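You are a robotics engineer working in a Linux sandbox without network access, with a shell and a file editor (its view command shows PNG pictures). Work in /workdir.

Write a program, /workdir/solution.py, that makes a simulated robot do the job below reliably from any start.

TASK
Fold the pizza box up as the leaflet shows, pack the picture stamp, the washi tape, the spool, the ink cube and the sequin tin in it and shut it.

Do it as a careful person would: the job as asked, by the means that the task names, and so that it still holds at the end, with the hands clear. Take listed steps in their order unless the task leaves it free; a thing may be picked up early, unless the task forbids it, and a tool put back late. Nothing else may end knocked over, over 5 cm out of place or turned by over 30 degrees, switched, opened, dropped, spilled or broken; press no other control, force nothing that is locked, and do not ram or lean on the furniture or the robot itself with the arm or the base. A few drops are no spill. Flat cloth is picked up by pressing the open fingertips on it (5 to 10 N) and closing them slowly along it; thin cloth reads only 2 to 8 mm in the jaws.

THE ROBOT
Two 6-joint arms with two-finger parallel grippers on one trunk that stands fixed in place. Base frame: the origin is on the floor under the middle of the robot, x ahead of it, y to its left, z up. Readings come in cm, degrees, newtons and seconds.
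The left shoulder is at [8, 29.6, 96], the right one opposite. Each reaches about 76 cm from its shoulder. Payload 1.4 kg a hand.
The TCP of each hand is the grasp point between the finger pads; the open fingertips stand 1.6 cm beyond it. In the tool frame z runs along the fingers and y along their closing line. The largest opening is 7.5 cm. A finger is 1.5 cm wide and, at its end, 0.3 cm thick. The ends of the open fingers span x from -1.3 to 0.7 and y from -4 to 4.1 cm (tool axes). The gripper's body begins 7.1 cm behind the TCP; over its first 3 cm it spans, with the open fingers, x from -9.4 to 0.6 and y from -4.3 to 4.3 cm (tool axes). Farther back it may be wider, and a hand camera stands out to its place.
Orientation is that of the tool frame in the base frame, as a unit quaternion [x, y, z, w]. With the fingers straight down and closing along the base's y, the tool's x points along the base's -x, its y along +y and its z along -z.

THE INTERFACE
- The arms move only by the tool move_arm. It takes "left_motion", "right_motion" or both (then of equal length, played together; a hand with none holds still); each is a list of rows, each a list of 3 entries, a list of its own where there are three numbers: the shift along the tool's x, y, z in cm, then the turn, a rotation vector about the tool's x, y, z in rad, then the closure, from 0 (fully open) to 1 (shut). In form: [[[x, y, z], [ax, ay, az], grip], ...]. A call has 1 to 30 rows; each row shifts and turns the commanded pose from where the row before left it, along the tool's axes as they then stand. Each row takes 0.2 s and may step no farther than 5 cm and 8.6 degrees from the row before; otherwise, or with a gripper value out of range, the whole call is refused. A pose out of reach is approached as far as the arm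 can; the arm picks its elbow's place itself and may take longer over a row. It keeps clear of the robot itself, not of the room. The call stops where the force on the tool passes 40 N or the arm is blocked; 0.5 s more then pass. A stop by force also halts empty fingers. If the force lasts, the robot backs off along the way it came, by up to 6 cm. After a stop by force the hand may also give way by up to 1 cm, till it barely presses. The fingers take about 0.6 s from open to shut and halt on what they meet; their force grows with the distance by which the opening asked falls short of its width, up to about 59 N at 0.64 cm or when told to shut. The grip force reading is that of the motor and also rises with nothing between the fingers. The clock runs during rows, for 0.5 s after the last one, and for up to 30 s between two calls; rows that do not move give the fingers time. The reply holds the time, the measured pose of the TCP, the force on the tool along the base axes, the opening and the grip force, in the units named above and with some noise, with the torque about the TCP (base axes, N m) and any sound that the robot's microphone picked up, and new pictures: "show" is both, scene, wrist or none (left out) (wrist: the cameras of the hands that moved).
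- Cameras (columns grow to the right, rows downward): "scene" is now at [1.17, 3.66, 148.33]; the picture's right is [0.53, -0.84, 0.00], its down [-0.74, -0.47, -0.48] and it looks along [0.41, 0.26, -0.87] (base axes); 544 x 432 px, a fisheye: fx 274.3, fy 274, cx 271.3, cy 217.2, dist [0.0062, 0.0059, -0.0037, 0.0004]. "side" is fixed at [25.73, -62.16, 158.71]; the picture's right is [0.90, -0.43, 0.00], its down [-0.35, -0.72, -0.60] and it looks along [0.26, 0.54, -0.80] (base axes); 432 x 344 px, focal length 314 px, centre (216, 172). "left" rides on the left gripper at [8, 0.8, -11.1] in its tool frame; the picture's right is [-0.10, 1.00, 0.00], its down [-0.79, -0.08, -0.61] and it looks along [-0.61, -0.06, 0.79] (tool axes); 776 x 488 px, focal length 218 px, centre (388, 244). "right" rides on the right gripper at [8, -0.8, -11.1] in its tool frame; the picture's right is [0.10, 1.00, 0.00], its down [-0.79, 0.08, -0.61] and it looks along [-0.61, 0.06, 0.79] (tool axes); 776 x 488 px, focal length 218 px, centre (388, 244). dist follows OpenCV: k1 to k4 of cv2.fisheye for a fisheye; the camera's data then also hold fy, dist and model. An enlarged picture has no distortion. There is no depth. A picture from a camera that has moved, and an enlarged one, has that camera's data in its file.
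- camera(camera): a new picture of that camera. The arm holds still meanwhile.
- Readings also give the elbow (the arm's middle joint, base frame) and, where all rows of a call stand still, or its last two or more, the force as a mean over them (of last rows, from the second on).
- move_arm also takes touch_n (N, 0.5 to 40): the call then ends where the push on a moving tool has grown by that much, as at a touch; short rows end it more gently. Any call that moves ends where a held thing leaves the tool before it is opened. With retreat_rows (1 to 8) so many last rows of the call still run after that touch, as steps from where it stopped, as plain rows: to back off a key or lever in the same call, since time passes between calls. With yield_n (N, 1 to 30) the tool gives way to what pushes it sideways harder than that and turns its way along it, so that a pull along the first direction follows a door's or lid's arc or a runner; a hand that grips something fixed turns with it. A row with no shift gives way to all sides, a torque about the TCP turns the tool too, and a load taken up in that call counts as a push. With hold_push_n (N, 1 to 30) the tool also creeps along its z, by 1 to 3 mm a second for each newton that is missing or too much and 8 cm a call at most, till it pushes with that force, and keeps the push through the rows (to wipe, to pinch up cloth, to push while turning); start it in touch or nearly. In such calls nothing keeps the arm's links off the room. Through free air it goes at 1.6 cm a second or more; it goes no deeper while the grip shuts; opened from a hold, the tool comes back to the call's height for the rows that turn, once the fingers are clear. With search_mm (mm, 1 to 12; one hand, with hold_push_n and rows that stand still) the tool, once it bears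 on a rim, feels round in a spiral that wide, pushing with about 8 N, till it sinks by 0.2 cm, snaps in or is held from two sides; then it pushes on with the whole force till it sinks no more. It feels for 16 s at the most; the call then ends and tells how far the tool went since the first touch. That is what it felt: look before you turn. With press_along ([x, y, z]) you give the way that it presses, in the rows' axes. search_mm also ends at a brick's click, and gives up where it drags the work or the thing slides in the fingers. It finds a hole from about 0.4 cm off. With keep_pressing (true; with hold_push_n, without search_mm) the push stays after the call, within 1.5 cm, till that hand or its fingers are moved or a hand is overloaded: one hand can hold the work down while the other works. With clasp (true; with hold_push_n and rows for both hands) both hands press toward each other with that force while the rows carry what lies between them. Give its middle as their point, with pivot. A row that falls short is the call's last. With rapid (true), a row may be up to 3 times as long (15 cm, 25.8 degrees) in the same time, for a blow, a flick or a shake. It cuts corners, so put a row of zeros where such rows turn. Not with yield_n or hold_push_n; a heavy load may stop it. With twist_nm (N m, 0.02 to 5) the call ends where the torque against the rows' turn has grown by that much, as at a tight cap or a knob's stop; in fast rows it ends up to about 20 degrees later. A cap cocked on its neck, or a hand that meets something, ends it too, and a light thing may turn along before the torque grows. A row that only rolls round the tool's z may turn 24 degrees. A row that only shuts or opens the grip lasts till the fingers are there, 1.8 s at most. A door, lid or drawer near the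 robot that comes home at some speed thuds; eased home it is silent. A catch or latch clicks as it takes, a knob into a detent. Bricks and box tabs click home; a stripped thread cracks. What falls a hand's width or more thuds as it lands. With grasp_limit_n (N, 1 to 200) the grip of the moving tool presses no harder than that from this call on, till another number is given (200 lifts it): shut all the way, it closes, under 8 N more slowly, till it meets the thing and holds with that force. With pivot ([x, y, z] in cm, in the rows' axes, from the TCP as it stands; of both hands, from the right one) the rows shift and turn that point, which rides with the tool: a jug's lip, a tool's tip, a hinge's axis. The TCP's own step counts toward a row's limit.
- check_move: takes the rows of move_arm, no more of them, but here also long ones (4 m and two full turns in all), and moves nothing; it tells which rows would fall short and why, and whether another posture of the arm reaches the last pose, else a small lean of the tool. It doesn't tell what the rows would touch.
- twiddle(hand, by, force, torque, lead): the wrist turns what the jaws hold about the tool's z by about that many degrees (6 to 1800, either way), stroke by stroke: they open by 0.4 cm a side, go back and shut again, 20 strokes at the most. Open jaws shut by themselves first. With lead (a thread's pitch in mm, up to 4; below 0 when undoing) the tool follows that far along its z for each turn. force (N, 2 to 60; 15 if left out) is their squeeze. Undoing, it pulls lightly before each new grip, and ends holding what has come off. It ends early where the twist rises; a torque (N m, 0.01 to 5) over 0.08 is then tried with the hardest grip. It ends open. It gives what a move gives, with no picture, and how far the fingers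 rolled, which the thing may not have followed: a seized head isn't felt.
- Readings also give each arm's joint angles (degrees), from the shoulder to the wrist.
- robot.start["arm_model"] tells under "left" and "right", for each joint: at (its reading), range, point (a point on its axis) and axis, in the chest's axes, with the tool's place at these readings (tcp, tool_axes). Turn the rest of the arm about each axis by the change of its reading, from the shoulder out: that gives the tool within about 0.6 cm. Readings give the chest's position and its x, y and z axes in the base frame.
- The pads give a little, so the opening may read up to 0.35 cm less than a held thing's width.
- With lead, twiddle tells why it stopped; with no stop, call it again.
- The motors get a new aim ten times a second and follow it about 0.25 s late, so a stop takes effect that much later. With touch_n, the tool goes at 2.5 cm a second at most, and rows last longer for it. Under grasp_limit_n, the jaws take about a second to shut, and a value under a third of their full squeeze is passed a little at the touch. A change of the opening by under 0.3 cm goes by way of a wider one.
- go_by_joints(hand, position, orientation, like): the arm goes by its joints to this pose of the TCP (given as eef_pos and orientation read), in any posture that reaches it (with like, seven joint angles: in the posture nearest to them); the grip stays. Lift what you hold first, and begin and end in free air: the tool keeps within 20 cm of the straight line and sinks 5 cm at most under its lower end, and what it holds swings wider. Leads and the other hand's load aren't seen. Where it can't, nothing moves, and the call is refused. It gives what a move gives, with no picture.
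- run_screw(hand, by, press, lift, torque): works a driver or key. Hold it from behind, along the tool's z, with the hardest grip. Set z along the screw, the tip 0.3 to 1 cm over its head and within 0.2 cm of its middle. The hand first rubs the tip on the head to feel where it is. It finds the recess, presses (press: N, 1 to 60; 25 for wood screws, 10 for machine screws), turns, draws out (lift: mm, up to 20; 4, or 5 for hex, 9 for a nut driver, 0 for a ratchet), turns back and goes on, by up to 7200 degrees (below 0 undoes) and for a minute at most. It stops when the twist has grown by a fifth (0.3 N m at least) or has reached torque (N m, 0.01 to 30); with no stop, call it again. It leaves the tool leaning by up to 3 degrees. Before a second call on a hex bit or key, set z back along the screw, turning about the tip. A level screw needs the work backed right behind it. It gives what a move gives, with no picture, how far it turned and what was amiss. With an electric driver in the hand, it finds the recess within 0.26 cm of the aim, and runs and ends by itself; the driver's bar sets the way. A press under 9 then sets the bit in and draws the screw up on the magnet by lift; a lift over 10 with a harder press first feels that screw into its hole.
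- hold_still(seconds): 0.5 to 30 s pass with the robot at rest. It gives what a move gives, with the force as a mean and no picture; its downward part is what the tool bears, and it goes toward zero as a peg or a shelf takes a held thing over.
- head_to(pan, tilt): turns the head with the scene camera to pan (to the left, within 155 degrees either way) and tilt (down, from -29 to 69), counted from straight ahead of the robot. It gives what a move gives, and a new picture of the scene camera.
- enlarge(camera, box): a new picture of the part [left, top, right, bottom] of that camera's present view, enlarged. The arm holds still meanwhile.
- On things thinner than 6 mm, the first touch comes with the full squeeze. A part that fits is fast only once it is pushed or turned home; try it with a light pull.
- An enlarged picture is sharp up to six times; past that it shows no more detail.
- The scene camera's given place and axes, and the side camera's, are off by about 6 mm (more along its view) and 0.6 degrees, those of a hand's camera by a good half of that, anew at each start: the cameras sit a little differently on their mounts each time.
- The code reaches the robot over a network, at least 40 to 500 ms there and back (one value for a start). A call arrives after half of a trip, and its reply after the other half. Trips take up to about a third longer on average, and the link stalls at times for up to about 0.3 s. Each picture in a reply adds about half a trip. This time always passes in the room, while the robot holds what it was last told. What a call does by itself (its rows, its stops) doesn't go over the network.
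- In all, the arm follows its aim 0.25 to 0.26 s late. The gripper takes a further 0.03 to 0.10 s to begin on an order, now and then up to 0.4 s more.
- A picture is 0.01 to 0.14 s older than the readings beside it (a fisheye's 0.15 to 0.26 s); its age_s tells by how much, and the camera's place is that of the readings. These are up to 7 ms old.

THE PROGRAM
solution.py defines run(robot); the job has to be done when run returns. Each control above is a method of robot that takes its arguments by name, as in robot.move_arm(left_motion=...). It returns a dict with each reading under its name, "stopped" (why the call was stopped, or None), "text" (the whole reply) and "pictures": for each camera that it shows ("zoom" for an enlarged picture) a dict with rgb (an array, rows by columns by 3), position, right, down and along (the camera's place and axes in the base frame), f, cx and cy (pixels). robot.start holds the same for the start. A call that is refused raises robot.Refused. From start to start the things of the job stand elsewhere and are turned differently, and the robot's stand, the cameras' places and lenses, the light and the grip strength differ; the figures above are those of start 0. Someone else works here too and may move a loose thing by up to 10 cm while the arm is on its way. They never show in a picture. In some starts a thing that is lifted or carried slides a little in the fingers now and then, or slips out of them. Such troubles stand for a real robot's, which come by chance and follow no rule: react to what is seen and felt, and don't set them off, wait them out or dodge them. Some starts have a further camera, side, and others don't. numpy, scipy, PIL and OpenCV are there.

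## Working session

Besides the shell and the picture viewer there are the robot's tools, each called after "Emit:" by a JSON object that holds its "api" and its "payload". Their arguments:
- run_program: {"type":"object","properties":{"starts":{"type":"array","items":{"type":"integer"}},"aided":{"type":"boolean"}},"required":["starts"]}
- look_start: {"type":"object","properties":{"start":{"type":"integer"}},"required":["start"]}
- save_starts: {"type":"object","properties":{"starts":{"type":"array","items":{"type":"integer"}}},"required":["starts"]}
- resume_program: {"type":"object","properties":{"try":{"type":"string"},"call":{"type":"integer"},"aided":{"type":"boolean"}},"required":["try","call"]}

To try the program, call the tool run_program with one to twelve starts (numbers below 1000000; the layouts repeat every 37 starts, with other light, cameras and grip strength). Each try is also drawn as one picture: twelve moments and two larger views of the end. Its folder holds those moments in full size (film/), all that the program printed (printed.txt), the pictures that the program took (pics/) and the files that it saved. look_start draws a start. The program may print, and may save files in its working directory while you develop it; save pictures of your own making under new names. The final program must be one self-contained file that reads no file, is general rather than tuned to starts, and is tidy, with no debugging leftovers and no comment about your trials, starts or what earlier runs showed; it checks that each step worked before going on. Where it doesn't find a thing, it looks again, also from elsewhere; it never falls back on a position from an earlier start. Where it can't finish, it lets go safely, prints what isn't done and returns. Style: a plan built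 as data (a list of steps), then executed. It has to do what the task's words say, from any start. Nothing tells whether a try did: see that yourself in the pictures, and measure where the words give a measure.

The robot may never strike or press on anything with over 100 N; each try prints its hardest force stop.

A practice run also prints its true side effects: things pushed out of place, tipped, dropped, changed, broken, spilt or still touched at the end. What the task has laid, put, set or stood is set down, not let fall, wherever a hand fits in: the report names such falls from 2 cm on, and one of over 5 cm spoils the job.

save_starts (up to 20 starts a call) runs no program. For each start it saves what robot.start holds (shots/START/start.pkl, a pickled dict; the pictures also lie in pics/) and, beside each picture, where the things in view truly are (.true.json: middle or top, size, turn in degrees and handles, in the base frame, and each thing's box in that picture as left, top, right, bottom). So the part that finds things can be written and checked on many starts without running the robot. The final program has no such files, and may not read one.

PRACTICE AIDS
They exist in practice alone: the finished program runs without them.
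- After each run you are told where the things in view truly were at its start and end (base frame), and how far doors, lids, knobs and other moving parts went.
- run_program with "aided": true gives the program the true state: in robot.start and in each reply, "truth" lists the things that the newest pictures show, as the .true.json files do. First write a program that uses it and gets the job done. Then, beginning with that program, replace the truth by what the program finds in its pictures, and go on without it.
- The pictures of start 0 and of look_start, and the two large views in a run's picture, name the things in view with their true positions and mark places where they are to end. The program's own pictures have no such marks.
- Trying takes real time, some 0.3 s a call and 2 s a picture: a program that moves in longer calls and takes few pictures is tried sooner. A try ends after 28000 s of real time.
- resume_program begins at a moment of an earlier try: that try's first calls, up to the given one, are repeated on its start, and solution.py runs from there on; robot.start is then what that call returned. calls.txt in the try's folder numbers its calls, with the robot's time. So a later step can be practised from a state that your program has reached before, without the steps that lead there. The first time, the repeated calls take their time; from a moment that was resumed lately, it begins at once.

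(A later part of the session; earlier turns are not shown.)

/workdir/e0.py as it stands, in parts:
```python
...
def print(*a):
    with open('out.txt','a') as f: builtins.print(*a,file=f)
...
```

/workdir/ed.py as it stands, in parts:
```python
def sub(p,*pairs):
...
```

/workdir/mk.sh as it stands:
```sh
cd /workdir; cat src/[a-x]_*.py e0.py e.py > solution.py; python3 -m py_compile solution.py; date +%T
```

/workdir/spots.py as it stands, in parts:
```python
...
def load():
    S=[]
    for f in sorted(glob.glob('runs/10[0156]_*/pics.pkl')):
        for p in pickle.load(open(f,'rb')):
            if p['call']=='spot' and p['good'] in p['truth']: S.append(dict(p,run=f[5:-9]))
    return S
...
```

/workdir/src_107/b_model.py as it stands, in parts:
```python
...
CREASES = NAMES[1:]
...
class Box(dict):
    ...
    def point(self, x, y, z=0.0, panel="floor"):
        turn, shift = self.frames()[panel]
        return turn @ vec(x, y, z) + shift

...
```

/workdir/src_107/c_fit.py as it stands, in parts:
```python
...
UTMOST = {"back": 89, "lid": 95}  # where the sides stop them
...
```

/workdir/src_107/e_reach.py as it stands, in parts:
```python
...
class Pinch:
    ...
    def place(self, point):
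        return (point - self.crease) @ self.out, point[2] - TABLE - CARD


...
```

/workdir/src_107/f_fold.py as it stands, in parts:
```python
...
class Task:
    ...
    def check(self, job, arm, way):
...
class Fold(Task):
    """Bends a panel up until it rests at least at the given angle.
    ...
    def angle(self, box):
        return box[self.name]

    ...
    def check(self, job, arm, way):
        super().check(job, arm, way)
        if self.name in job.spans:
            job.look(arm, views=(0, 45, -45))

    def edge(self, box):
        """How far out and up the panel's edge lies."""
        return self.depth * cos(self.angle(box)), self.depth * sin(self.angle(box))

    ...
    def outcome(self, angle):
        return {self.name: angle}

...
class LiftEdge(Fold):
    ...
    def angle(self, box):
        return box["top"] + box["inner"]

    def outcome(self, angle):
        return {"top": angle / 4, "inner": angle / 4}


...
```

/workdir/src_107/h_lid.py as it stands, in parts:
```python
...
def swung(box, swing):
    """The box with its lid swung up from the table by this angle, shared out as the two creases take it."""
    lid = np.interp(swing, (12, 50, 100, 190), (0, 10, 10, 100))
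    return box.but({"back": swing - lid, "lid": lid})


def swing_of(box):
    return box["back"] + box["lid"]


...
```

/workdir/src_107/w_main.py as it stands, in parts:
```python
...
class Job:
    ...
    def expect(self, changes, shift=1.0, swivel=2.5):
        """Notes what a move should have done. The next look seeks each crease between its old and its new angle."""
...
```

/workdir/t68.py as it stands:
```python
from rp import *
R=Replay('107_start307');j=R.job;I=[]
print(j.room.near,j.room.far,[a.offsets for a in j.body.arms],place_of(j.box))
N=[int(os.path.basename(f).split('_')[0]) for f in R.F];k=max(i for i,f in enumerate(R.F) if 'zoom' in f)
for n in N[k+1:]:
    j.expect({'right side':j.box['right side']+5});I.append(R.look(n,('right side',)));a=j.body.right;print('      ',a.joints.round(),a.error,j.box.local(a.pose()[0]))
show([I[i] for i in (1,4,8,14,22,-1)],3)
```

```bash
cd /workdir && cat > p.py <<'E'
from ed import sub
sub('fit','''UTMOST = {"back": 89, "lid": 95}  # where the sides stop them''',
'''# Where the table and the sides stop the creases.
LIMITS = {**{name: (-3, np.inf) for name in CREASES if not name.endswith("ear")}, "back": (-3, 89), "lid": (-8, 95)}''',
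'''        self.utmost = np.r_[np.full(6, np.inf), [UTMOST.get(name, np.inf) for name in loose]]
''','''        self.limits = np.transpose([LIMITS.get(name, (-np.inf, np.inf)) for name in (*["camera"] * 6, *loose)])
''','(values - self.utmost).clip(0) ** 2','(values - values.clip(*self.limits)) ** 2',
'(guesses - self.utmost).clip(0)[..., None]','(guesses - guesses.clip(*self.limits))[..., None]','(beyond > 0)','(beyond != 0)')
sub('fold','''        super().check(job, arm, way)
        if self.name in job.spans:
''','''        """Looks from farther off too if the panel seems to have sunk: from above, two angles show the same edge."""
        super().check(job, arm, way)
        if self.angle(job.box) < (self.lifted_from or 0) - 4:
            job.expect(self.outcome((self.lifted_from or 0) + 10))
        if self.name in job.spans:
''','''ON_LID = ''','''class FoldWing(Fold):
    """A wing has to lean in farther than its side does, or the lid comes down on that side's edge."""

    def __init__(self, hand):
        super().__init__(f"{hand} wing", 4.28, 91, 163, (-2, 0, 2))
        self.side = f"{hand} side"

    def done(self, job):
        return super().done(job) and job.box[self.name] > min(96, job.box[self.side] + 2)


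ON_LID = ''')
sub('main','''Fold(f"{hand} wing", 4.28, 87, 163, (-2, 0, 2))''','FoldWing(hand)')
sub('lid','''def swung(box, swing):''','def swung(box, swing, bent=0.0):',
'lid = np.interp(swing, (12, 50, 100, 190), (0, 10, 10, 100))','lid = max(bent, np.interp(swing, (12, 50, 100, 190), (0, 10, 10, 100)))',
'''        """Whether the lid was bent over before and has sprung back."""
        return box["lid"] > 25''','''        """Whether the lid was bent over before and has sprung back to about upright."""
        return box["lid"] > 25 and swing_of(box) > 78''',
'''        if swing < 62:
            x, z = pinch.place(swung(box, swing).point(0, 30.07, 0, "lid"))''','''        box = swung(box, swing, min(35, box["lid"]))
        if swing < 62:
            x, z = pinch.place(box.point(0, 30.07, 0, "lid"))''',
'pinch.place(swung(box, swing).point(0, 26.5, -0.2, "lid"))','pinch.place(box.point(0, 26.5, -0.2, "lid"))',
'max(90, swing_of(box)), 9)','max(90, 76 + box["lid"], swing_of(box)), 9)')
E
python3 p.py; sed -n '/^class RaiseFront/,$p' src/f_fold.py; python3 t68.py | grep side | head -12; cat > t72.py <<'E'
from dev import *
import collections,os
M=collections.defaultdict(list)
for R in sorted(glob.glob('runs/09[0-9]_*')+glob.glob('runs/10[0-6]_*')):
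    if not os.path.exists(R+'/data.pkl'): continue
    D=pickle.load(open(R+'/data.pkl','rb'));L=[];was=0
    for d in D:
        for t in d['truth']:
            if 'now' in t: M[t['name']].append(t['now'])
        b=d['box'];was|=b['back']>70
        if was: L.append(f"{b['back']:.0f}/{b['lid']:.0f}")
    if any(int(l.split('/')[0])<70 for l in L): print(R[5:],*L[:24])
print({k[10:]:min(v) for k,v in M.items()})
E
python3 t72.py
```

```text
class RaiseFront(Task):
    """Lifts the edge of the inner wall, slips a finger under it and swings the whole front up against the ears."""

    name = "front wall"
    attempts = 15

    def __init__(self):
        self.lift, self.lifts_due, self.lowest = LiftEdge(), 2, 0.1

    def done(self, job):
        return job.box["front"] > 38

    @staticmethod
    def on_arc(pinch, angle, radius):
        roll = np.interp(angle, (0, 30, 65, 92), (-40, -14, -8, pinch.roll))
        return pinch.outer(radius * cos(angle), radius * sin(angle) - CARD, roll, 3.5)

    def next_ways(self, box):
        def poses(pinch):
            x, z = pinch.place(box.point(0, -19.35, 0, "inner"))
            return [pinch.outer(x + 1, z + 4, -30),
                    *(self.on_arc(pinch, angle, radius) for angle, radius in ((0, 11.7), (65, 9.4), (95, 9.4)))]
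        ways = pinch_ways(box, "front", (-4, 0, 4), poses, FRONT_PARTS, rolls=(-8, -28))
        return steadied(ways, presses(box, ON_LID))

    def ways(self, box):
        return self.lift.ways(box) if self.lifts_due else self.next_ways(box)

    def attempt(self, job, arm, key):
        if self.lifts_due:
            self.lift.attempt(job, arm, key)
        else:
            self.swing(job, arm, key)

    def check(self, job, arm, way):
        super().check(job, arm, way)
        self.lifts_due = (self.lifts_due - 1) % 3 if job.box.point(0, -19.35, 0, "inner")[2] < TABLE + 1.3 else 0

    def swing(self, job, arm, key):
        box, move, pinch = job.box, job.body.move, Pinch(job.box, "front", *key)
        x, z = pinch.place(box.point(0, -19.35, 0, "inner"))
        low = max(self.lowest, z - 2.2)
        if not move(arm, *(pinch.outer(*at, -40, 3.5) for at in ((x + 1, z + 2), (x + 1, low), (x - 1.3, low))), pace=0.7):
            self.lowest += 0.25
            move(arm, pinch.outer(x + 1.5, z + 2, -35, 3.5))
            return job.expect({})
        first, radius = heading((x - 1.3, low + CARD)), np.hypot(x, z) - 1.4
        angles = [*np.linspace(first, 97, 24)[1:], *[97] * 6 * PAUSE, *np.linspace(97, 50, 8)]
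        move(arm, *(self.on_arc(pinch, angle, radius) for angle in angles))
        move(arm, self.on_arc(pinch, 42, 11), self.on_arc(pinch, 52, 14))
        job.expect({"front": 45, "top": box["top"], "inner": box["inner"]})


class RollIn(Task):
    """Rolls the inner wall down over the ears, and presses its tabs into their slots without letting it go.

    For that the fingers pinch the double wall near one end, and the hand tips back till its body bears on the ridge.
    """

    name = "inner wall"
    attempts = 6
    TIPPED = -23

    def __init__(self):
        self.stayed = 0

    def done(self, job):
        return job.body.clicks > 0 or self.stayed > 2

    @staticmethod
    def fold(box):
        return box["top"] + box["inner"]

    def ways(self, box):
        def poses(pinch):
            x, z = pinch.place(box.point(0, -17.8, 0, "inner"))
            return [pinch.middle(0, 13), pinch.inner(x + 1.3, z + 2, -20, 5), pinch.inner(-4, 6, -20, 5),
                    pinch.inner(-1, 1, 0, 1)]
        ways = pinch_ways(box, "front", (-5.6, 5.6), poses, NAMES, (0, 7, 14))
        return steadied([way for way in ways if way.key[0] * way.key[1] < 0], presses(box, ON_LID))

    def attempt(self, job, arm, key):
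        box, body, pinch = job.box, job.body, Pinch(job.box, "front", *key)
        if self.fold(box) > 160:
            rolled = body.move(arm, pinch.middle(-0.4, 7, 0, 3), pinch.middle(-0.4, 0.3, 0, 3), pace=1)
        else:
            rolled = self.roll(body, arm, box, pinch)
        if rolled:
            body.move(arm, *[self.astride(box, key, key[2])] * PAUSE, grasp_limit_n=12)
            job.park(job.other(arm))
            self.draw_near(job, arm, key)
            self.seat(body, arm, job.box, key)
        else:
            body.move(arm, pinch.middle(0, 11, -20))
        job.expect(LOCKED, 1.5, 4)
        if not body.clicks:
            job.expect({"front": 52, "top": 35, "inner": 70})

    def check(self, job, arm, way):
        super().check(job, arm, way)
        self.stayed += self.fold(job.box) > 165

    def roll(self, body, arm, box, pinch):
        """Leads the inner wall round with one finger, and clasps it against the front wall with the other."""
        def on_wall(front, fold, radius, gap=0.0):
            bent = box.but({"front": front, "top": 0.35 * fold, "inner": 0.65 * fold})
            return pinch.place(bent.point(0, -14.44 - radius, -gap, "inner"))

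        def pushing(front, fold, radius=3.4, gap=0.0):
            x, z = on_wall(front, fold, radius, gap)
            return pinch.inner(x + 0.3, z, -20, 5.6)

        def raising(front, fold, gap=0.0):
            x, z = on_wall(front, fold, 3.4, gap)
            span = vec(*pinch.place(box.but({"front": front}).point(0, -12.8, -gap, "front"))) - (x, z)
            return pinch.inner(x, z, heading(span), np.linalg.norm(span))

        def clasping(fold):
            x, z = on_wall(88, fold, 3.6)
            roll = np.interp(fold, (125, 155), (-20, 0))
            return pinch.inner(x, z, roll, (np.interp(fold, (130, 155), (1.0, 0.4)) - x) / cos(roll))

        front, fold = box["front"], self.fold(box)
        if fold < 60:
            body.move(arm, pushing(front, fold, 7, 1), pushing(front, fold, gap=1), pace=1.5, grasp_limit_n=200)
            body.move(arm, *(pushing(*stage) for stage in np.linspace((front, fold), (92, fold + 10), 6)), pace=0.6)
            stages = [pushing(np.interp(f, (45, 80), (92, 84)), f) for f in np.linspace(fold + 10, 132, 10)]
        else:
            body.move(arm, raising(front, fold, 2), raising(front, fold, 0.7), pace=1.5, grasp_limit_n=200)
            stages = [raising(*stage) for stage in (*np.linspace((front, fold - 5), (90, fold - 5), 6), (90, 125))]
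        return (body.move(arm, *stages, pace=0.4)
                and body.move(arm, *map(clasping, (140, 150)), pinch.middle(-1.2, 0.3, 0, 3.0), pace=0.4)
                and all(body.move(arm, *[pinch.middle(CARD / 2 - width / 2, 0.25, 0, width)] * 3)
                        for width in (2.5, 2.0, 1.6, 1.2)))

    @staticmethod
    def astride(box, key, pitch, z=0.5, width=0.0):
        return Pinch(box, "front", *key[:2], pitch, 0).middle(-0.35, z, 0, width)

    def draw_near(self, job, arm, key):
        """Draws the box by the pinched wall to where the hand can tip back."""
        origin, pitches = placed(job.box, (0, 0, 0)), np.linspace(key[2], -14, 7)
        poses = [self.astride(origin, key, pitch) for pitch in (*pitches[:-1], self.TIPPED - 1)]
        places = job.room.drawing(arm, job.box.but(LOCKED), poses)
        job.body.move(arm, *(self.astride(placed(job.box, place), key, pitch) for place, pitch in zip(places, pitches)),
                      pace=1, swing=3)
        job.box = placed(job.box, places[-1])

    def seat(self, body, arm, box, key):
        """Bears down on the ridge. The pinch has to be light, or it would hold the inner wall up."""
        def tipped(z, width=0.0):
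            return self.astride(box, key, self.TIPPED, z, width)

        for squeeze in (7, 9, 6):
            body.move(arm, *[self.astride(box, key, -14, width=1.35)] * 3)
            body.move(arm, *[self.astride(box, key, -14)] * 2 * PAUSE, tipped(0.9), swing=3, grasp_limit_n=squeeze)
            for z in np.arange(0.4, -1.6, -0.3):
                if not body.move(arm, *[tipped(z)] * 2) or body.clicks or arm.force[2] > 32:
                    break
            if body.clicks:
                body.move(arm, *[tipped(z + 0.1, 2.2)] * PAUSE)
                break
        loose = self.astride(box, key, -10, width=2.4)
        body.move(arm, *[loose] * 3, arm.raised(loose, TABLE + 8.5), pace=1.5, swing=4, grasp_limit_n=200)


LOCKED = {name: 90.0 for name in ("front", "top", "inner", "left side", "right side", "left front ear",
                                  "right front ear")}


80 r True [ 34.9 -29.  149.1] right side 1/0.9 all 0.92 []
102 r True [ 35.2 -29.3 148.4] right side 11/1.0 all 0.93 []
116 r True [ 35.3 -29.6 148.1] right side 12/1.0 all 0.94 []
128 r True [ 35.5 -29.8 147.9] right side 17/1.0 all 0.93 []
141 r True [ 35.6 -29.8 148.5] right side 5/1.0 all 0.89 []
158 r True [ 35.5 -29.7 148. ] right side 43/0.8 all 0.81 []
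170 r True [ 35.3 -29.6 148.1] right side 43/0.8 all 0.82 []
185 r True [ 35.6 -30.2 146.9] right side 43/0.8 all 0.83 []
199 r True [ 35.3 -29.9 147.3] right side 43/0.8 all 0.81 []
218 r True [ 35.4 -30.3 146.8] right side 43/0.8 all 0.82 []
233 r True [ 35.4 -30.5 146.7] right side 42/0.7 all 0.80 []
248 r True [ 35.7 -31.  146.4] right side 42/0.8 all 0.85 []
098_start14 91/56 95/59 92/63 91/83 50/58 51/57 50/56 69/58 54/59 55/58 54/57 71/57 73/56 54/57 54/56 54/56 67/57 53/58
098_start19 93/50 93/60 88/75 88/76 88/76 87/76 87/77 42/51 42/49 43/49 72/53 51/48 52/45 52/45 69/57 50/48 50/46 51/47 70/56 50/48
098_start34 89/49 92/63 93/63 91/77 50/54 51/53 52/52 97/49 86/56 78/56 9/61 9/61 10/61 97/81 63/92 65/94 66/94 65/94 65/95
098_start9 91/61 90/63 88/70 88/70 78/81 46/46 48/45 50/45 76/60 100/58 92/67 89/70 90/68 44/49 47/47 48/47 86/34 50/45 50/43 51/44 89/32 49/47
100_start10 93/56 92/60 46/42 46/40 47/38 91/56 93/59 85/74 90/90 97/84 96/83 96/83
100_start16 91/57 94/58 44/46 44/45 44/40 95/53 94/57 91/69 88/70 88/81 90/89 91/89 91/88
100_start17 89/58 93/60 43/43 44/43 47/46 98/54 97/56 87/74 85/73 88/87 97/85 95/84 95/84
100_start21 90/55 94/59 86/75 44/47 44/46 45/47 89/61 95/57 87/73 87/71 86/80 97/85 95/83 94/82
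100_start24 91/56 91/62 46/44 46/43 50/45 69/71 98/54 88/73 89/75 88/76 90/84 88/91 88/89 88/89
100_start35 92/53 93/59 87/75 46/43 46/42 46/41 88/58 93/59 88/70 88/88 91/89 87/89 87/89
100_start9 91/55 93/60 88/75 37/55 37/55 39/56 88/56 90/61 86/72 87/84 93/89 93/88 89/90 92/91 99/82 100/81 100/81
101_start28 89/59 89/64 91/67 90/67 91/70 48/51 49/50 49/49 88/62 90/61 91/70 89/69 90/75 52/48 51/48 50/47 86/63 96/57 92/68 89/69 89/81 94/86 92/85 91/85
101_start33 90/59 90/63 91/67 88/70 87/75 51/48 51/48 50/47 89/59 92/61 88/73 87/72 87/83 93/86 91/86 91/86
{'wall top': -0.6, 'inner wall': -0.6, 'front wall': -1.7, 'right front ear': -35.9, 'lid flap': 0.0, 'right side': -1.1, 'left side': -0.3, 'lid': -1.6, 'right lid wing': -4.3, 'back wall': -2.3, 'right back ear': -36.2, 'left back ear': -33.0, 'left lid wing': -0.0, 'left front ear': -32.9}
```

```bash
cd /workdir && sh mk.sh; python3 sim.py 8 14 | cut -c1-200; python3 sim.py smoke | tail -2
```

```text
08:47:31
14 cpu 41 clock 1504 bad 0 ||rc||rc||||||||
8 cpu 43 clock 1460 bad 0 ||lc|||rc|||||||
 spot 43 picture stamp [36.9 26.9 74.8] [0.7 0.4]
 L0 c44/0 t0 r m0.9 x 44 y -10 yaw 153
```

Emit:
{"api": "run_program", "payload": {"starts": [312,313,314,315,316,317,318,319,320,321,322,323], "aided": true}}

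```text
start 312: the program ran to its end; ended at 2111 s after 854 calls; force stops 0; side effects: none; picture: runs/109_start312/film.png
truly, at the start (base frame, cm): pizza box middle [46.9, -21.1, 74.1], turned 171.0 degrees; picture stamp middle [63.7, 13.5, 75.9], turned 170.0 degrees; pizza box inside top [46.9, -21.3, 74.3], turned 171.0 degrees; washi tape middle [61.4, 4.6, 75.7], turned 164.0 degrees; spool middle [55.6, 11.0, 76.3], turned 164.0 degrees; ink cube middle [58.0, 20.3, 75.8], turned 155.0 degrees; sequin tin middle [66.3, 22.3, 75.9], turned 164.0 degrees; pizza box right front ear middle [38.2, -8.3, 74.1], turned to -0.0 degrees (shut 90.0, open 0.0); pizza box right side middle [36.3, -19.4, 74.1], turned to -0.0 degrees (shut 90.0, open 0.0); pizza box front wall middle [48.7, -10.0, 74.1], turned to -0.0 degrees (shut 90.0, open 0.0); pizza box wall top middle [49.2, -7.2, 74.1], turned to -0.0 degrees (shut 90.0, open 0.0); pizza box inner wall middle [49.7, -4.4, 74.1], turned to -0.0 degrees (shut 90.0, open 0.0); pizza box right back ear middle [34.5, -30.4, 74.1], turned to 0.0 degrees (shut 90.0, open 0.0); pizza box back wall middle [45.1, -32.2, 74.1], turned to -0.0 degrees (shut 90.0, open 0.0); pizza box left front ear middle [59.3, -11.8, 74.1], turned to -0.0 degrees (shut 90.0, open 0.0); pizza box left side middle [57.5, -22.9, 74.1], turned to -0.0 degrees (shut 90.0, open 0.0)
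truly, at the end (base frame, cm): pizza box middle [42.3, -4.5, 74.1], turned -176.0 degrees; picture stamp middle [39.6, -8.5, 75.4], turned 95.0 degrees; pizza box inside top [42.3, -4.6, 74.3], turned -176.0 degrees; washi tape middle [45.9, -9.6, 75.2], turned 110.0 degrees; spool middle [45.1, -4.4, 75.8], turned 94.0 degrees; ink cube middle [45.4, 0.7, 75.3], turned 93.0 degrees; sequin tin middle [39.2, 0.1, 75.4], turned 79.0 degrees; pizza box right lid wing middle [35.1, -12.9, 85.8], turned to 90.0 degrees (shut 90.0, open 0.0); pizza box lid middle [42.9, -14.4, 86.0], turned to 54.1 degrees (shut 90.0, open 0.0); pizza box lid flap middle [42.7, -10.7, 95.0], turned to 44.0 degrees (shut 90.0, open 0.0); pizza box right back ear middle [37.5, -13.2, 76.8], turned to 88.6 degrees (shut 90.0, open 0.0); pizza box back wall middle [42.9, -14.8, 76.1], turned to 50.0 degrees (shut 90.0, open 0.0); pizza box left lid wing middle [50.4, -11.9, 85.8], turned to 90.5 degrees (shut 90.0, open 0.0); pizza box left back ear middle [48.1, -12.5, 76.8], turned to 88.7 degrees (shut 90.0, open 0.0); pizza box wall top middle [41.8, 3.9, 79.3], turned to 82.1 degrees (shut 90.0, open 0.0); pizza box right side middle [34.1, -5.0, 76.7], turned to 88.8 degrees (shut 90.0, open 0.0)
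truly, parts that move: pizza box right front ear turns from 90 (shut) to 0 (open) degrees: -0 at the start, -28.6 to 155.6 on the way, 89.6 at the end; pizza box right side turns from 90 (shut) to 0 (open) degrees: -0 at the start, -6.3 to 148.5 on the way, 88.8 at the end; pizza box front wall turns from 90 (shut) to 0 (open) degrees: -0 at the start, -5.1 to 90.5 on the way, 89.5 at the end; pizza box wall top turns from 90 (shut) to 0 (open) degrees: -0 at the start, -0.2 to 97.2 on the way, 82.1 at the end; pizza box inner wall turns from 90 (shut) to 0 (open) degrees: -0 at the start, -0.1 to 109 on the way, 97.1 at the end; pizza box right back ear turns from 90 (shut) to 0 (open) degrees: 0 at the start, -29.1 to 162.4 on the way, 88.6 at the end; pizza box back wall turns from 90 (shut) to 0 (open) degrees: -0 at the start, -0.6 to 90.6 on the way, 50 at the end; pizza box left front ear turns from 90 (shut) to 0 (open) degrees: -0 at the start, -25.7 to 152.2 on the way, 89.6 at the end

start 313: the program ran to its end; ended at 2222 s after 1130 calls; force stops 2, the hardest at 40 N; side effects: none; picture: runs/109_start313/film.png
truly, at the start (base frame, cm): pizza box middle [53.1, -22.4, 74.1], turned 177.0 degrees; picture stamp middle [53.8, 19.3, 75.9], turned -154.0 degrees; pizza box inside top [53.1, -22.6, 74.3], turned 177.0 degrees; washi tape middle [57.1, 10.7, 75.7], turned -160.0 degrees; spool middle [48.6, 12.5, 76.3], turned -160.0 degrees; ink cube middle [45.2, 21.5, 75.8], turned -169.0 degrees; sequin tin middle [50.7, 27.9, 75.9], turned -160.0 degrees; pizza box right front ear middle [42.9, -10.7, 74.1], turned to -0.0 degrees (shut 90.0, open 0.0); pizza box right side middle [42.4, -22.0, 74.1], turned to -0.0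 degrees (shut 90.0, open 0.0); pizza box front wall middle [53.6, -11.2, 74.1], turned to -0.0 degrees (shut 90.0, open 0.0); pizza box wall top middle [53.8, -8.3, 74.1], turned to -0.0 degrees (shut 90.0, open 0.0); pizza box inner wall middle [53.9, -5.5, 74.1], turned to -0.0 degrees (shut 90.0, open 0.0); goods board middle [50.6, 18.1, 74.4], turned -160.0 degrees; pizza box right back ear middle [41.9, -33.1, 74.1], turned to 0.0 degrees (shut 90.0, open 0.0); pizza box back wall middle [52.6, -33.7, 74.1], turned to -0.0 degrees (shut 90.0, open 0.0); pizza box left front ear middle [64.3, -11.7, 74.1], turned to -0.0 degrees (shut 90.0, open 0.0)
truly, at the end (base frame, cm): pizza box middle [45.4, -8.1, 74.1], turned -166.0 degrees; picture stamp middle [43.3, -12.6, 75.4], turned 105.0 degrees; pizza box inside top [45.4, -8.3, 74.3], turned -166.0 degrees; washi tape middle [49.4, -11.5, 75.2], turned 92.0 degrees; spool middle [47.9, -7.2, 75.8], turned 153.0 degrees; ink cube middle [47.0, -2.7, 75.3], turned 104.0 degrees; sequin tin middle [41.8, -6.6, 75.4], turned 123.0 degrees; pizza box right back ear middle [42.3, -17.5, 76.7], turned to 89.8 degrees (shut 90.0, open 0.0); pizza box back wall middle [47.6, -16.6, 76.7], turned to 87.7 degrees (shut 90.0, open 0.0); pizza box right lid wing middle [38.0, -10.5, 77.0], turned to 89.8 degrees (shut 90.0, open 0.0); pizza box right side middle [37.5, -10.1, 76.7], turned to 89.6 degrees (shut 90.0, open 0.0); goods board middle [50.6, 18.1, 74.4], turned -160.0 degrees; pizza box left back ear middle [52.6, -14.9, 76.7], turned to 89.4 degrees (shut 90.0, open 0.0); pizza box lid middle [45.6, -8.8, 79.0], turned to 94.1 degrees (shut 90.0, open 0.0)
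truly, parts that move: pizza box right front ear turns from 90 (shut) to 0 (open) degrees: -0 at the start, -28.1 to 156.3 on the way, 89.6 at the end; pizza box right side turns from 90 (shut) to 0 (open) degrees: -0 at the start, -9.1 to 148.4 on the way, 89.6 at the end; pizza box front wall turns from 90 (shut) to 0 (open) degrees: -0 at the start, -5.4 to 90.5 on the way, 89.5 at the end; pizza box wall top turns from 90 (shut) to 0 (open) degrees: -0 at the start, -0.2 to 97.1 on the way, 86.5 at the end; pizza box inner wall turns from 90 (shut) to 0 (open) degrees: -0 at the start, -0.1 to 111.7 on the way, 94 at the end; pizza box right back ear turns from 90 (shut) to 0 (open) degrees: 0 at the start, -28.6 to 161.8 on the way, 89.8 at the end; pizza box back wall turns from 90 (shut) to 0 (open) degrees: -0 at the start, -0.4 to 90.5 on the way, 87.7 at the end; pizza box left front ear turns from 90 (shut) to 0 (open) degrees: -0 at the start, -32.4 to 149.2 on the way, 89.6 at the end

start 314: the program ran to its end; ended at 1884 s after 820 calls; force stops 1, the hardest at 40 N; side effects: none; picture: runs/109_start314/film.png
truly, at the start (base frame, cm): pizza box middle [48.6, -18.5, 74.1], turned -176.0 degrees; picture stamp middle [47.9, 18.3, 75.9], turned 146.0 degrees; pizza box inside top [48.6, -18.7, 74.3], turned -176.0 degrees; washi tape middle [42.1, 11.1, 75.7], turned 140.0 degrees; spool middle [39.5, 19.5, 76.3], turned 140.0 degrees; ink cube middle [45.6, 26.9, 75.8], turned 131.0 degrees; sequin tin middle [53.9, 25.3, 75.9], turned 140.0 degrees; pizza box right front ear middle [37.0, -8.1, 74.1], turned to -0.0 degrees (shut 90.0, open 0.0); goods board middle [45.4, 20.5, 74.4], turned 140.0 degrees; pizza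 box right side middle [37.9, -19.4, 74.1], turned to -0.0 degrees (shut 90.0, open 0.0); pizza box wall top middle [47.5, -4.5, 74.1], turned to -0.0 degrees (shut 90.0, open 0.0); pizza box inner wall middle [47.3, -1.6, 74.1], turned to -0.0 degrees (shut 90.0, open 0.0); pizza box front wall middle [47.7, -7.3, 74.1], turned to -0.0 degrees (shut 90.0, open 0.0); pizza box right back ear middle [38.8, -30.5, 74.1], turned to 0.0 degrees (shut 90.0, open 0.0); pizza box left front ear middle [58.4, -6.5, 74.1], turned to -0.0 degrees (shut 90.0, open 0.0); pizza box back wall middle [49.4, -29.7, 74.1], turned to -0.0 degrees (shut 90.0, open 0.0)
truly, at the end (base frame, cm): pizza box middle [41.0, -13.2, 74.1], turned -170.0 degrees; picture stamp middle [38.5, -17.5, 75.4], turned 100.0 degrees; pizza box inside top [41.0, -13.4, 74.3], turned -170.0 degrees; washi tape middle [44.8, -18.4, 75.2], turned -166.0 degrees; spool middle [43.8, -12.8, 75.8], turned 74.0 degrees; ink cube middle [43.5, -9.0, 75.3], turned 101.0 degrees; sequin tin middle [37.5, -11.1, 75.4], turned 59.0 degrees; pizza box right back ear middle [37.2, -22.3, 76.7], turned to 89.5 degrees (shut 90.0, open 0.0); pizza box back wall middle [42.5, -21.8, 76.7], turned to 87.6 degrees (shut 90.0, open 0.0); pizza box left back ear middle [47.7, -20.5, 76.7], turned to 89.4 degrees (shut 90.0, open 0.0); pizza box right lid wing middle [33.5, -15.0, 77.0], turned to 89.9 degrees (shut 90.0, open 0.0); pizza box right side middle [32.9, -14.6, 76.7], turned to 89.9 degrees (shut 90.0, open 0.0); pizza box lid middle [41.1, -13.9, 79.0], turned to 94.2 degrees (shut 90.0, open 0.0); goods board middle [45.4, 20.4, 74.4], turned 140.0 degrees; pizza box left lid wing middle [48.6, -12.3, 77.0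], turned to 90.6 degrees (shut 90.0, open 0.0); pizza box left side middle [49.0, -11.8, 76.7], turned to 89.6 degrees (shut 90.0, open 0.0)
truly, parts that move: pizza box right front ear turns from 90 (shut) to 0 (open) degrees: -0 at the start, -30 to 156.2 on the way, 89.6 at the end; pizza box right side turns from 90 (shut) to 0 (open) degrees: -0 at the start, -6.8 to 148.9 on the way, 89.9 at the end; pizza box wall top turns from 90 (shut) to 0 (open) degrees: -0 at the start, -0.2 to 97.4 on the way, 88.6 at the end; pizza box inner wall turns from 90 (shut) to 0 (open) degrees: -0 at the start, -0.6 to 107.7 on the way, 91.9 at the end; pizza box front wall turns from 90 (shut) to 0 (open) degrees: -0 at the start, -3.9 to 90.5 on the way, 89.5 at the end; pizza box right back ear turns from 90 (shut) to 0 (open) degrees: 0 at the start, -30.5 to 162.2 on the way, 89.5 at the end; pizza box left front ear turns from 90 (shut) to 0 (open) degrees: -0 at the start, -32.7 to 156.8 on the way, 89.6 at the end; pizza box back wall turns from 90 (shut) to 0 (open) degrees: -0 at the start, -1.2 to 90.5 on the way, 87.6 at the end

start 315: the program ran to its end; ended at 1887 s after 764 calls; force stops 3, the hardest at 40 N; side effects: none; picture: runs/109_start315/film.png
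truly, at the start (base frame, cm): pizza box middle [44.1, -30.7, 74.1], turned -13.0 degrees; picture stamp middle [55.0, 14.4, 75.9], turned 101.0 degrees; pizza box inside top [44.1, -30.5, 74.3], turned -13.0 degrees; washi tape middle [45.9, 13.4, 75.7], turned 95.0 degrees; spool middle [49.8, 21.1, 76.3], turned 95.0 degrees; ink cube middle [59.4, 22.2, 75.8], turned 86.0 degrees; sequin tin middle [64.2, 15.2, 75.9], turned 95.0 degrees; pizza box left back ear middle [36.1, -17.4, 74.1], turned to 0.0 degrees (shut 90.0, open 0.0); pizza box left lid wing middle [39.5, -6.8, 74.1], turned to 0.0 degrees (shut 90.0, open 0.0); pizza box lid middle [48.9, -9.3, 74.1], turned to 0.0 degrees (shut 90.0, open 0.0); pizza box back wall middle [46.6, -19.7, 74.1], turned to -0.0 degrees (shut 90.0, open 0.0); pizza box left side middle [33.6, -28.3, 74.1], turned to -0.0 degrees (shut 90.0, open 0.0); pizza box lid flap middle [51.1, 0.7, 74.1], turned to 0.0 degrees (shut 90.0, open 0.0); pizza box right lid wing middle [58.4, -11.1, 74.1], turned to 0.0 degrees (shut 90.0, open 0.0); pizza box right back ear middle [57.0, -22.1, 74.1], turned to 0.0 degrees (shut 90.0, open 0.0); pizza box left front ear middle [31.2, -39.3, 74.1], turned to -0.0 degrees (shut 90.0, open 0.0)
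truly, at the end (base frame, cm): pizza box middle [44.1, -17.7, 74.1], turned 15.0 degrees; picture stamp middle [46.1, -13.4, 75.4], turned 105.0 degrees; pizza box inside top [44.1, -17.5, 74.3], turned 15.0 degrees; washi tape middle [40.0, -13.6, 75.2], turned 175.0 degrees; spool middle [41.5, -18.6, 75.8], turned 38.0 degrees; ink cube middle [42.6, -23.4, 75.3], turned 15.0 degrees; sequin tin middle [47.9, -19.9, 75.4], turned 67.0 degrees; pizza box left front ear middle [41.2, -27.1, 76.7], turned to 89.6 degrees (shut 90.0, open 0.0); pizza box wall top middle [46.3, -25.7, 79.3], turned to 88.2 degrees (shut 90.0, open 0.0); pizza box front wall middle [46.4, -26.1, 76.7], turned to 89.5 degrees (shut 90.0, open 0.0); pizza box inner wall middle [46.2, -25.4, 76.8], turned to 92.3 degrees (shut 90.0, open 0.0); pizza box left side middle [36.2, -19.8, 76.7], turned to 89.6 degrees (shut 90.0, open 0.0); pizza box lid flap middle [46.1, -25.0, 76.5], turned to 83.7 degrees (shut 90.0, open 0.0); pizza box left lid wing middle [36.8, -19.2, 76.9], turned to 96.4 degrees (shut 90.0, open 0.0); pizza box lid middle [43.9, -17.0, 78.9], turned to 94.6 degrees (shut 90.0, open 0.0); pizza box right front ear middle [51.3, -24.4, 76.6], turned to 89.6 degrees (shut 90.0, open 0.0)
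truly, parts that move: pizza box left back ear turns from 90 (shut) to 0 (open) degrees: 0 at the start, -31.7 to 162.7 on the way, 89.6 at the end; pizza box left lid wing turns from 90 (shut) to 0 (open) degrees: 0 at the start, 0 to 162.8 on the way, 96.4 at the end; pizza box lid turns from 90 (shut) to 0 (open) degrees: 0 at the start, -1.2 to 94.6 on the way, 94.6 at the end; pizza box back wall turns from 90 (shut) to 0 (open) degrees: -0 at the start, -2.2 to 90.5 on the way, 87.7 at the end; pizza box left side turns from 90 (shut) to 0 (open) degrees: -0 at the start, -0 to 149.2 on the way, 89.6 at the end; pizza box lid flap turns from 90 (shut) to 0 (open) degrees: 0 at the start, 0 to 109.7 on the way, 83.7 at the end; pizza box right lid wing turns from 90 (shut) to 0 (open) degrees: 0 at the start, 0 to 164.6 on the way, 90 at the end; pizza box right back ear turns from 90 (shut) to 0 (open) degrees: 0 at the start, -35.5 to 160.7 on the way, 89.5 at the end

start 316: the program ran to its end; ended at 1701 s after 799 calls; force stops 0; side effects: none; picture: runs/109_start316/film.png
truly, at the start (base frame, cm): pizza box middle [34.8, -14.8, 74.1], turned -173.0 degrees; picture stamp middle [42.5, 23.0, 75.9], turned -117.0 degrees; pizza box inside top [34.8, -15.0, 74.3], turned -173.0 degrees; washi tape middle [50.3, 18.2, 75.7], turned -123.0 degrees; spool middle [42.4, 14.5, 76.3], turned -123.0 degrees; ink cube middle [34.2, 19.6, 75.8], turned -132.0 degrees; sequin tin middle [34.8, 28.1, 75.9], turned -123.0 degrees; pizza box front wall middle [33.4, -3.7, 74.1], turned to -0.0 degrees (shut 90.0, open 0.0); pizza box wall top middle [33.1, -0.8, 74.1], turned to -0.0 degrees (shut 90.0, open 0.0); pizza box inner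 wall middle [32.7, 2.0, 74.1], turned to -0.0 degrees (shut 90.0, open 0.0); pizza box right front ear middle [22.8, -4.9, 74.1], turned to -0.0 degrees (shut 90.0, open 0.0); pizza box right side middle [24.1, -16.1, 74.1], turned to -0.0 degrees (shut 90.0, open 0.0); pizza box left front ear middle [44.1, -2.4, 74.1], turned to -0.0 degrees (shut 90.0, open 0.0); pizza box left side middle [45.4, -13.5, 74.1], turned to -0.0 degrees (shut 90.0, open 0.0); pizza box back wall middle [36.1, -26.0, 74.1], turned to -0.0 degrees (shut 90.0, open 0.0); goods board middle [40.6, 20.2, 74.4], turned -123.0 degrees
truly, at the end (base frame, cm): pizza box middle [36.6, -10.9, 74.1], turned -174.0 degrees; picture stamp middle [33.9, -14.9, 75.4], turned 95.0 degrees; pizza box inside top [36.6, -11.1, 74.3], turned -174.0 degrees; washi tape middle [40.1, -15.8, 75.2], turned 167.0 degrees; spool middle [39.4, -11.2, 75.8], turned 25.0 degrees; ink cube middle [39.4, -6.6, 75.3], turned 6.0 degrees; sequin tin middle [33.5, -8.7, 75.4], turned -179.0 degrees; pizza box right back ear middle [32.1, -19.8, 76.7], turned to 89.4 degrees (shut 90.0, open 0.0); pizza box back wall middle [37.5, -19.7, 76.7], turned to 87.6 degrees (shut 90.0, open 0.0); pizza box left back ear middle [42.7, -18.7, 76.7], turned to 89.4 degrees (shut 90.0, open 0.0); goods board middle [40.7, 20.2, 74.4], turned -123.0 degrees; pizza box lid middle [36.7, -11.6, 79.2], turned to 93.0 degrees (shut 90.0, open 0.0); pizza box right lid wing middle [29.1, -12.1, 77.2], turned to 92.4 degrees (shut 90.0, open 0.0); pizza box right side middle [28.5, -11.7, 76.7], turned to 89.4 degrees (shut 90.0, open 0.0); pizza box left lid wing middle [44.3, -10.6, 77.2], turned to 90.1 degrees (shut 90.0, open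 0.0); pizza box left side middle [44.7, -10.1, 76.7], turned to 89.4 degrees (shut 90.0, open 0.0)
truly, parts that move: pizza box front wall turns from 90 (shut) to 0 (open) degrees: -0 at the start, -3.3 to 90.5 on the way, 89.5 at the end; pizza box wall top turns from 90 (shut) to 0 (open) degrees: -0 at the start, -0.3 to 97.8 on the way, 87.6 at the end; pizza box inner wall turns from 90 (shut) to 0 (open) degrees: -0 at the start, -0.4 to 108 on the way, 92.9 at the end; pizza box right front ear turns from 90 (shut) to 0 (open) degrees: -0 at the start, -27.1 to 156.3 on the way, 89.6 at the end; pizza box right side turns from 90 (shut) to 0 (open) degrees: -0 at the start, -0.2 to 147.6 on the way, 89.4 at the end; pizza box left front ear turns from 90 (shut) to 0 (open) degrees: -0 at the start, -38.8 to 151.9 on the way, 89.6 at the end; pizza box left side turns from 90 (shut) to 0 (open) degrees: -0 at the start, -0 to 151.2 on the way, 89.4 at the end; pizza box back wall turns from 90 (shut) to 0 (open) degrees: -0 at the start, -3.1 to 90.5 on the way, 87.6 at the end

start 317: the program ran to its end; ended at 1745 s after 784 calls; force stops 0; side effects: none; picture: runs/109_start317/film.png
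truly, at the start (base frame, cm): pizza box middle [34.6, -15.0, 74.1], turned -171.0 degrees; picture stamp middle [50.0, 16.4, 75.9], turned -133.0 degrees; pizza box inside top [34.7, -15.2, 74.3], turned -171.0 degrees; washi tape middle [56.1, 9.6, 75.7], turned -139.0 degrees; spool middle [47.5, 8.2, 76.3], turned -139.0 degrees; ink cube middle [41.1, 15.4, 75.8], turned -148.0 degrees; sequin tin middle [44.0, 23.4, 75.9], turned -139.0 degrees; pizza box right front ear middle [22.3, -5.6, 74.1], turned to -0.0 degrees (shut 90.0, open 0.0); pizza box front wall middle [32.9, -3.9, 74.1], turned to -0.0 degrees (shut 90.0, open 0.0); pizza box wall top middle [32.4, -1.1, 74.1], turned to -0.0 degrees (shut 90.0, open 0.0); pizza box right side middle [24.1, -16.7, 74.1], turned to -0.0 degrees (shut 90.0, open 0.0); pizza box inner wall middle [32.0, 1.7, 74.1], turned to -0.0 degrees (shut 90.0, open 0.0); pizza box left front ear middle [43.4, -2.2, 74.1], turned to -0.0 degrees (shut 90.0, open 0.0); pizza box left side middle [45.2, -13.3, 74.1], turned to -0.0 degrees (shut 90.0, open 0.0); pizza box right back ear middle [25.8, -27.8, 74.1], turned to 0.0 degrees (shut 90.0, open 0.0); pizza box back wall middle [36.4, -26.1, 74.1], turned to -0.0 degrees (shut 90.0, open 0.0)
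truly, at the end (base frame, cm): pizza box middle [37.1, -9.7, 74.1], turned -172.0 degrees; picture stamp middle [34.5, -13.3, 75.4], turned 98.0 degrees; pizza box inside top [37.1, -9.8, 74.3], turned -172.0 degrees; washi tape middle [40.9, -14.7, 75.2], turned 167.0 degrees; spool middle [40.1, -10.4, 75.8], turned -90.0 degrees; ink cube middle [39.8, -5.3, 75.3], turned 8.0 degrees; sequin tin middle [33.7, -7.6, 75.4], turned -178.0 degrees; pizza box right back ear middle [33.1, -18.7, 76.7], turned to 89.4 degrees (shut 90.0, open 0.0); pizza box back wall middle [38.4, -18.3, 76.7], turned to 87.6 degrees (shut 90.0, open 0.0); pizza box left back ear middle [43.6, -17.1, 76.7], turned to 89.4 degrees (shut 90.0, open 0.0); pizza box lid middle [37.2, -10.4, 79.1], turned to 93.5 degrees (shut 90.0, open 0.0); pizza box right lid wing middle [29.5, -11.2, 77.1], turned to 89.8 degrees (shut 90.0, open 0.0); pizza box right side middle [29.0, -10.9, 76.7], turned to 89.4 degrees (shut 90.0, open 0.0); pizza box left lid wing middle [44.5, -9.0, 77.1], turned to 97.6 degrees (shut 90.0, open 0.0); pizza box left side middle [45.2, -8.5, 76.7], turned to 89.4 degrees (shut 90.0, open 0.0); goods board middle [47.4, 14.2, 74.4], turned -139.0 degrees
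truly, parts that move: pizza box right front ear turns from 90 (shut) to 0 (open) degrees: -0 at the start, -33.4 to 156.6 on the way, 89.6 at the end; pizza box front wall turns from 90 (shut) to 0 (open) degrees: -0 at the start, -2.2 to 90.5 on the way, 89.5 at the end; pizza box wall top turns from 90 (shut) to 0 (open) degrees: -0 at the start, -0.2 to 97.8 on the way, 86.6 at the end; pizza box right side turns from 90 (shut) to 0 (open) degrees: -0 at the start, -0 to 149.7 on the way, 89.4 at the end; pizza box inner wall turns from 90 (shut) to 0 (open) degrees: -0 at the start, -0.1 to 109.2 on the way, 93.8 at the end; pizza box left front ear turns from 90 (shut) to 0 (open) degrees: -0 at the start, -33.6 to 154.3 on the way, 89.6 at the end; pizza box left side turns from 90 (shut) to 0 (open) degrees: -0 at the start, -0 to 149.9 on the way, 89.4 at the end; pizza box right back ear turns from 90 (shut) to 0 (open) degrees: 0 at the start, -33.9 to 161.9 on the way, 89.4 at the end

start 318: the program ran to its end; ended at 1833 s after 892 calls; force stops 1, the hardest at 40 N; side effects: none; picture: runs/109_start318/film.png
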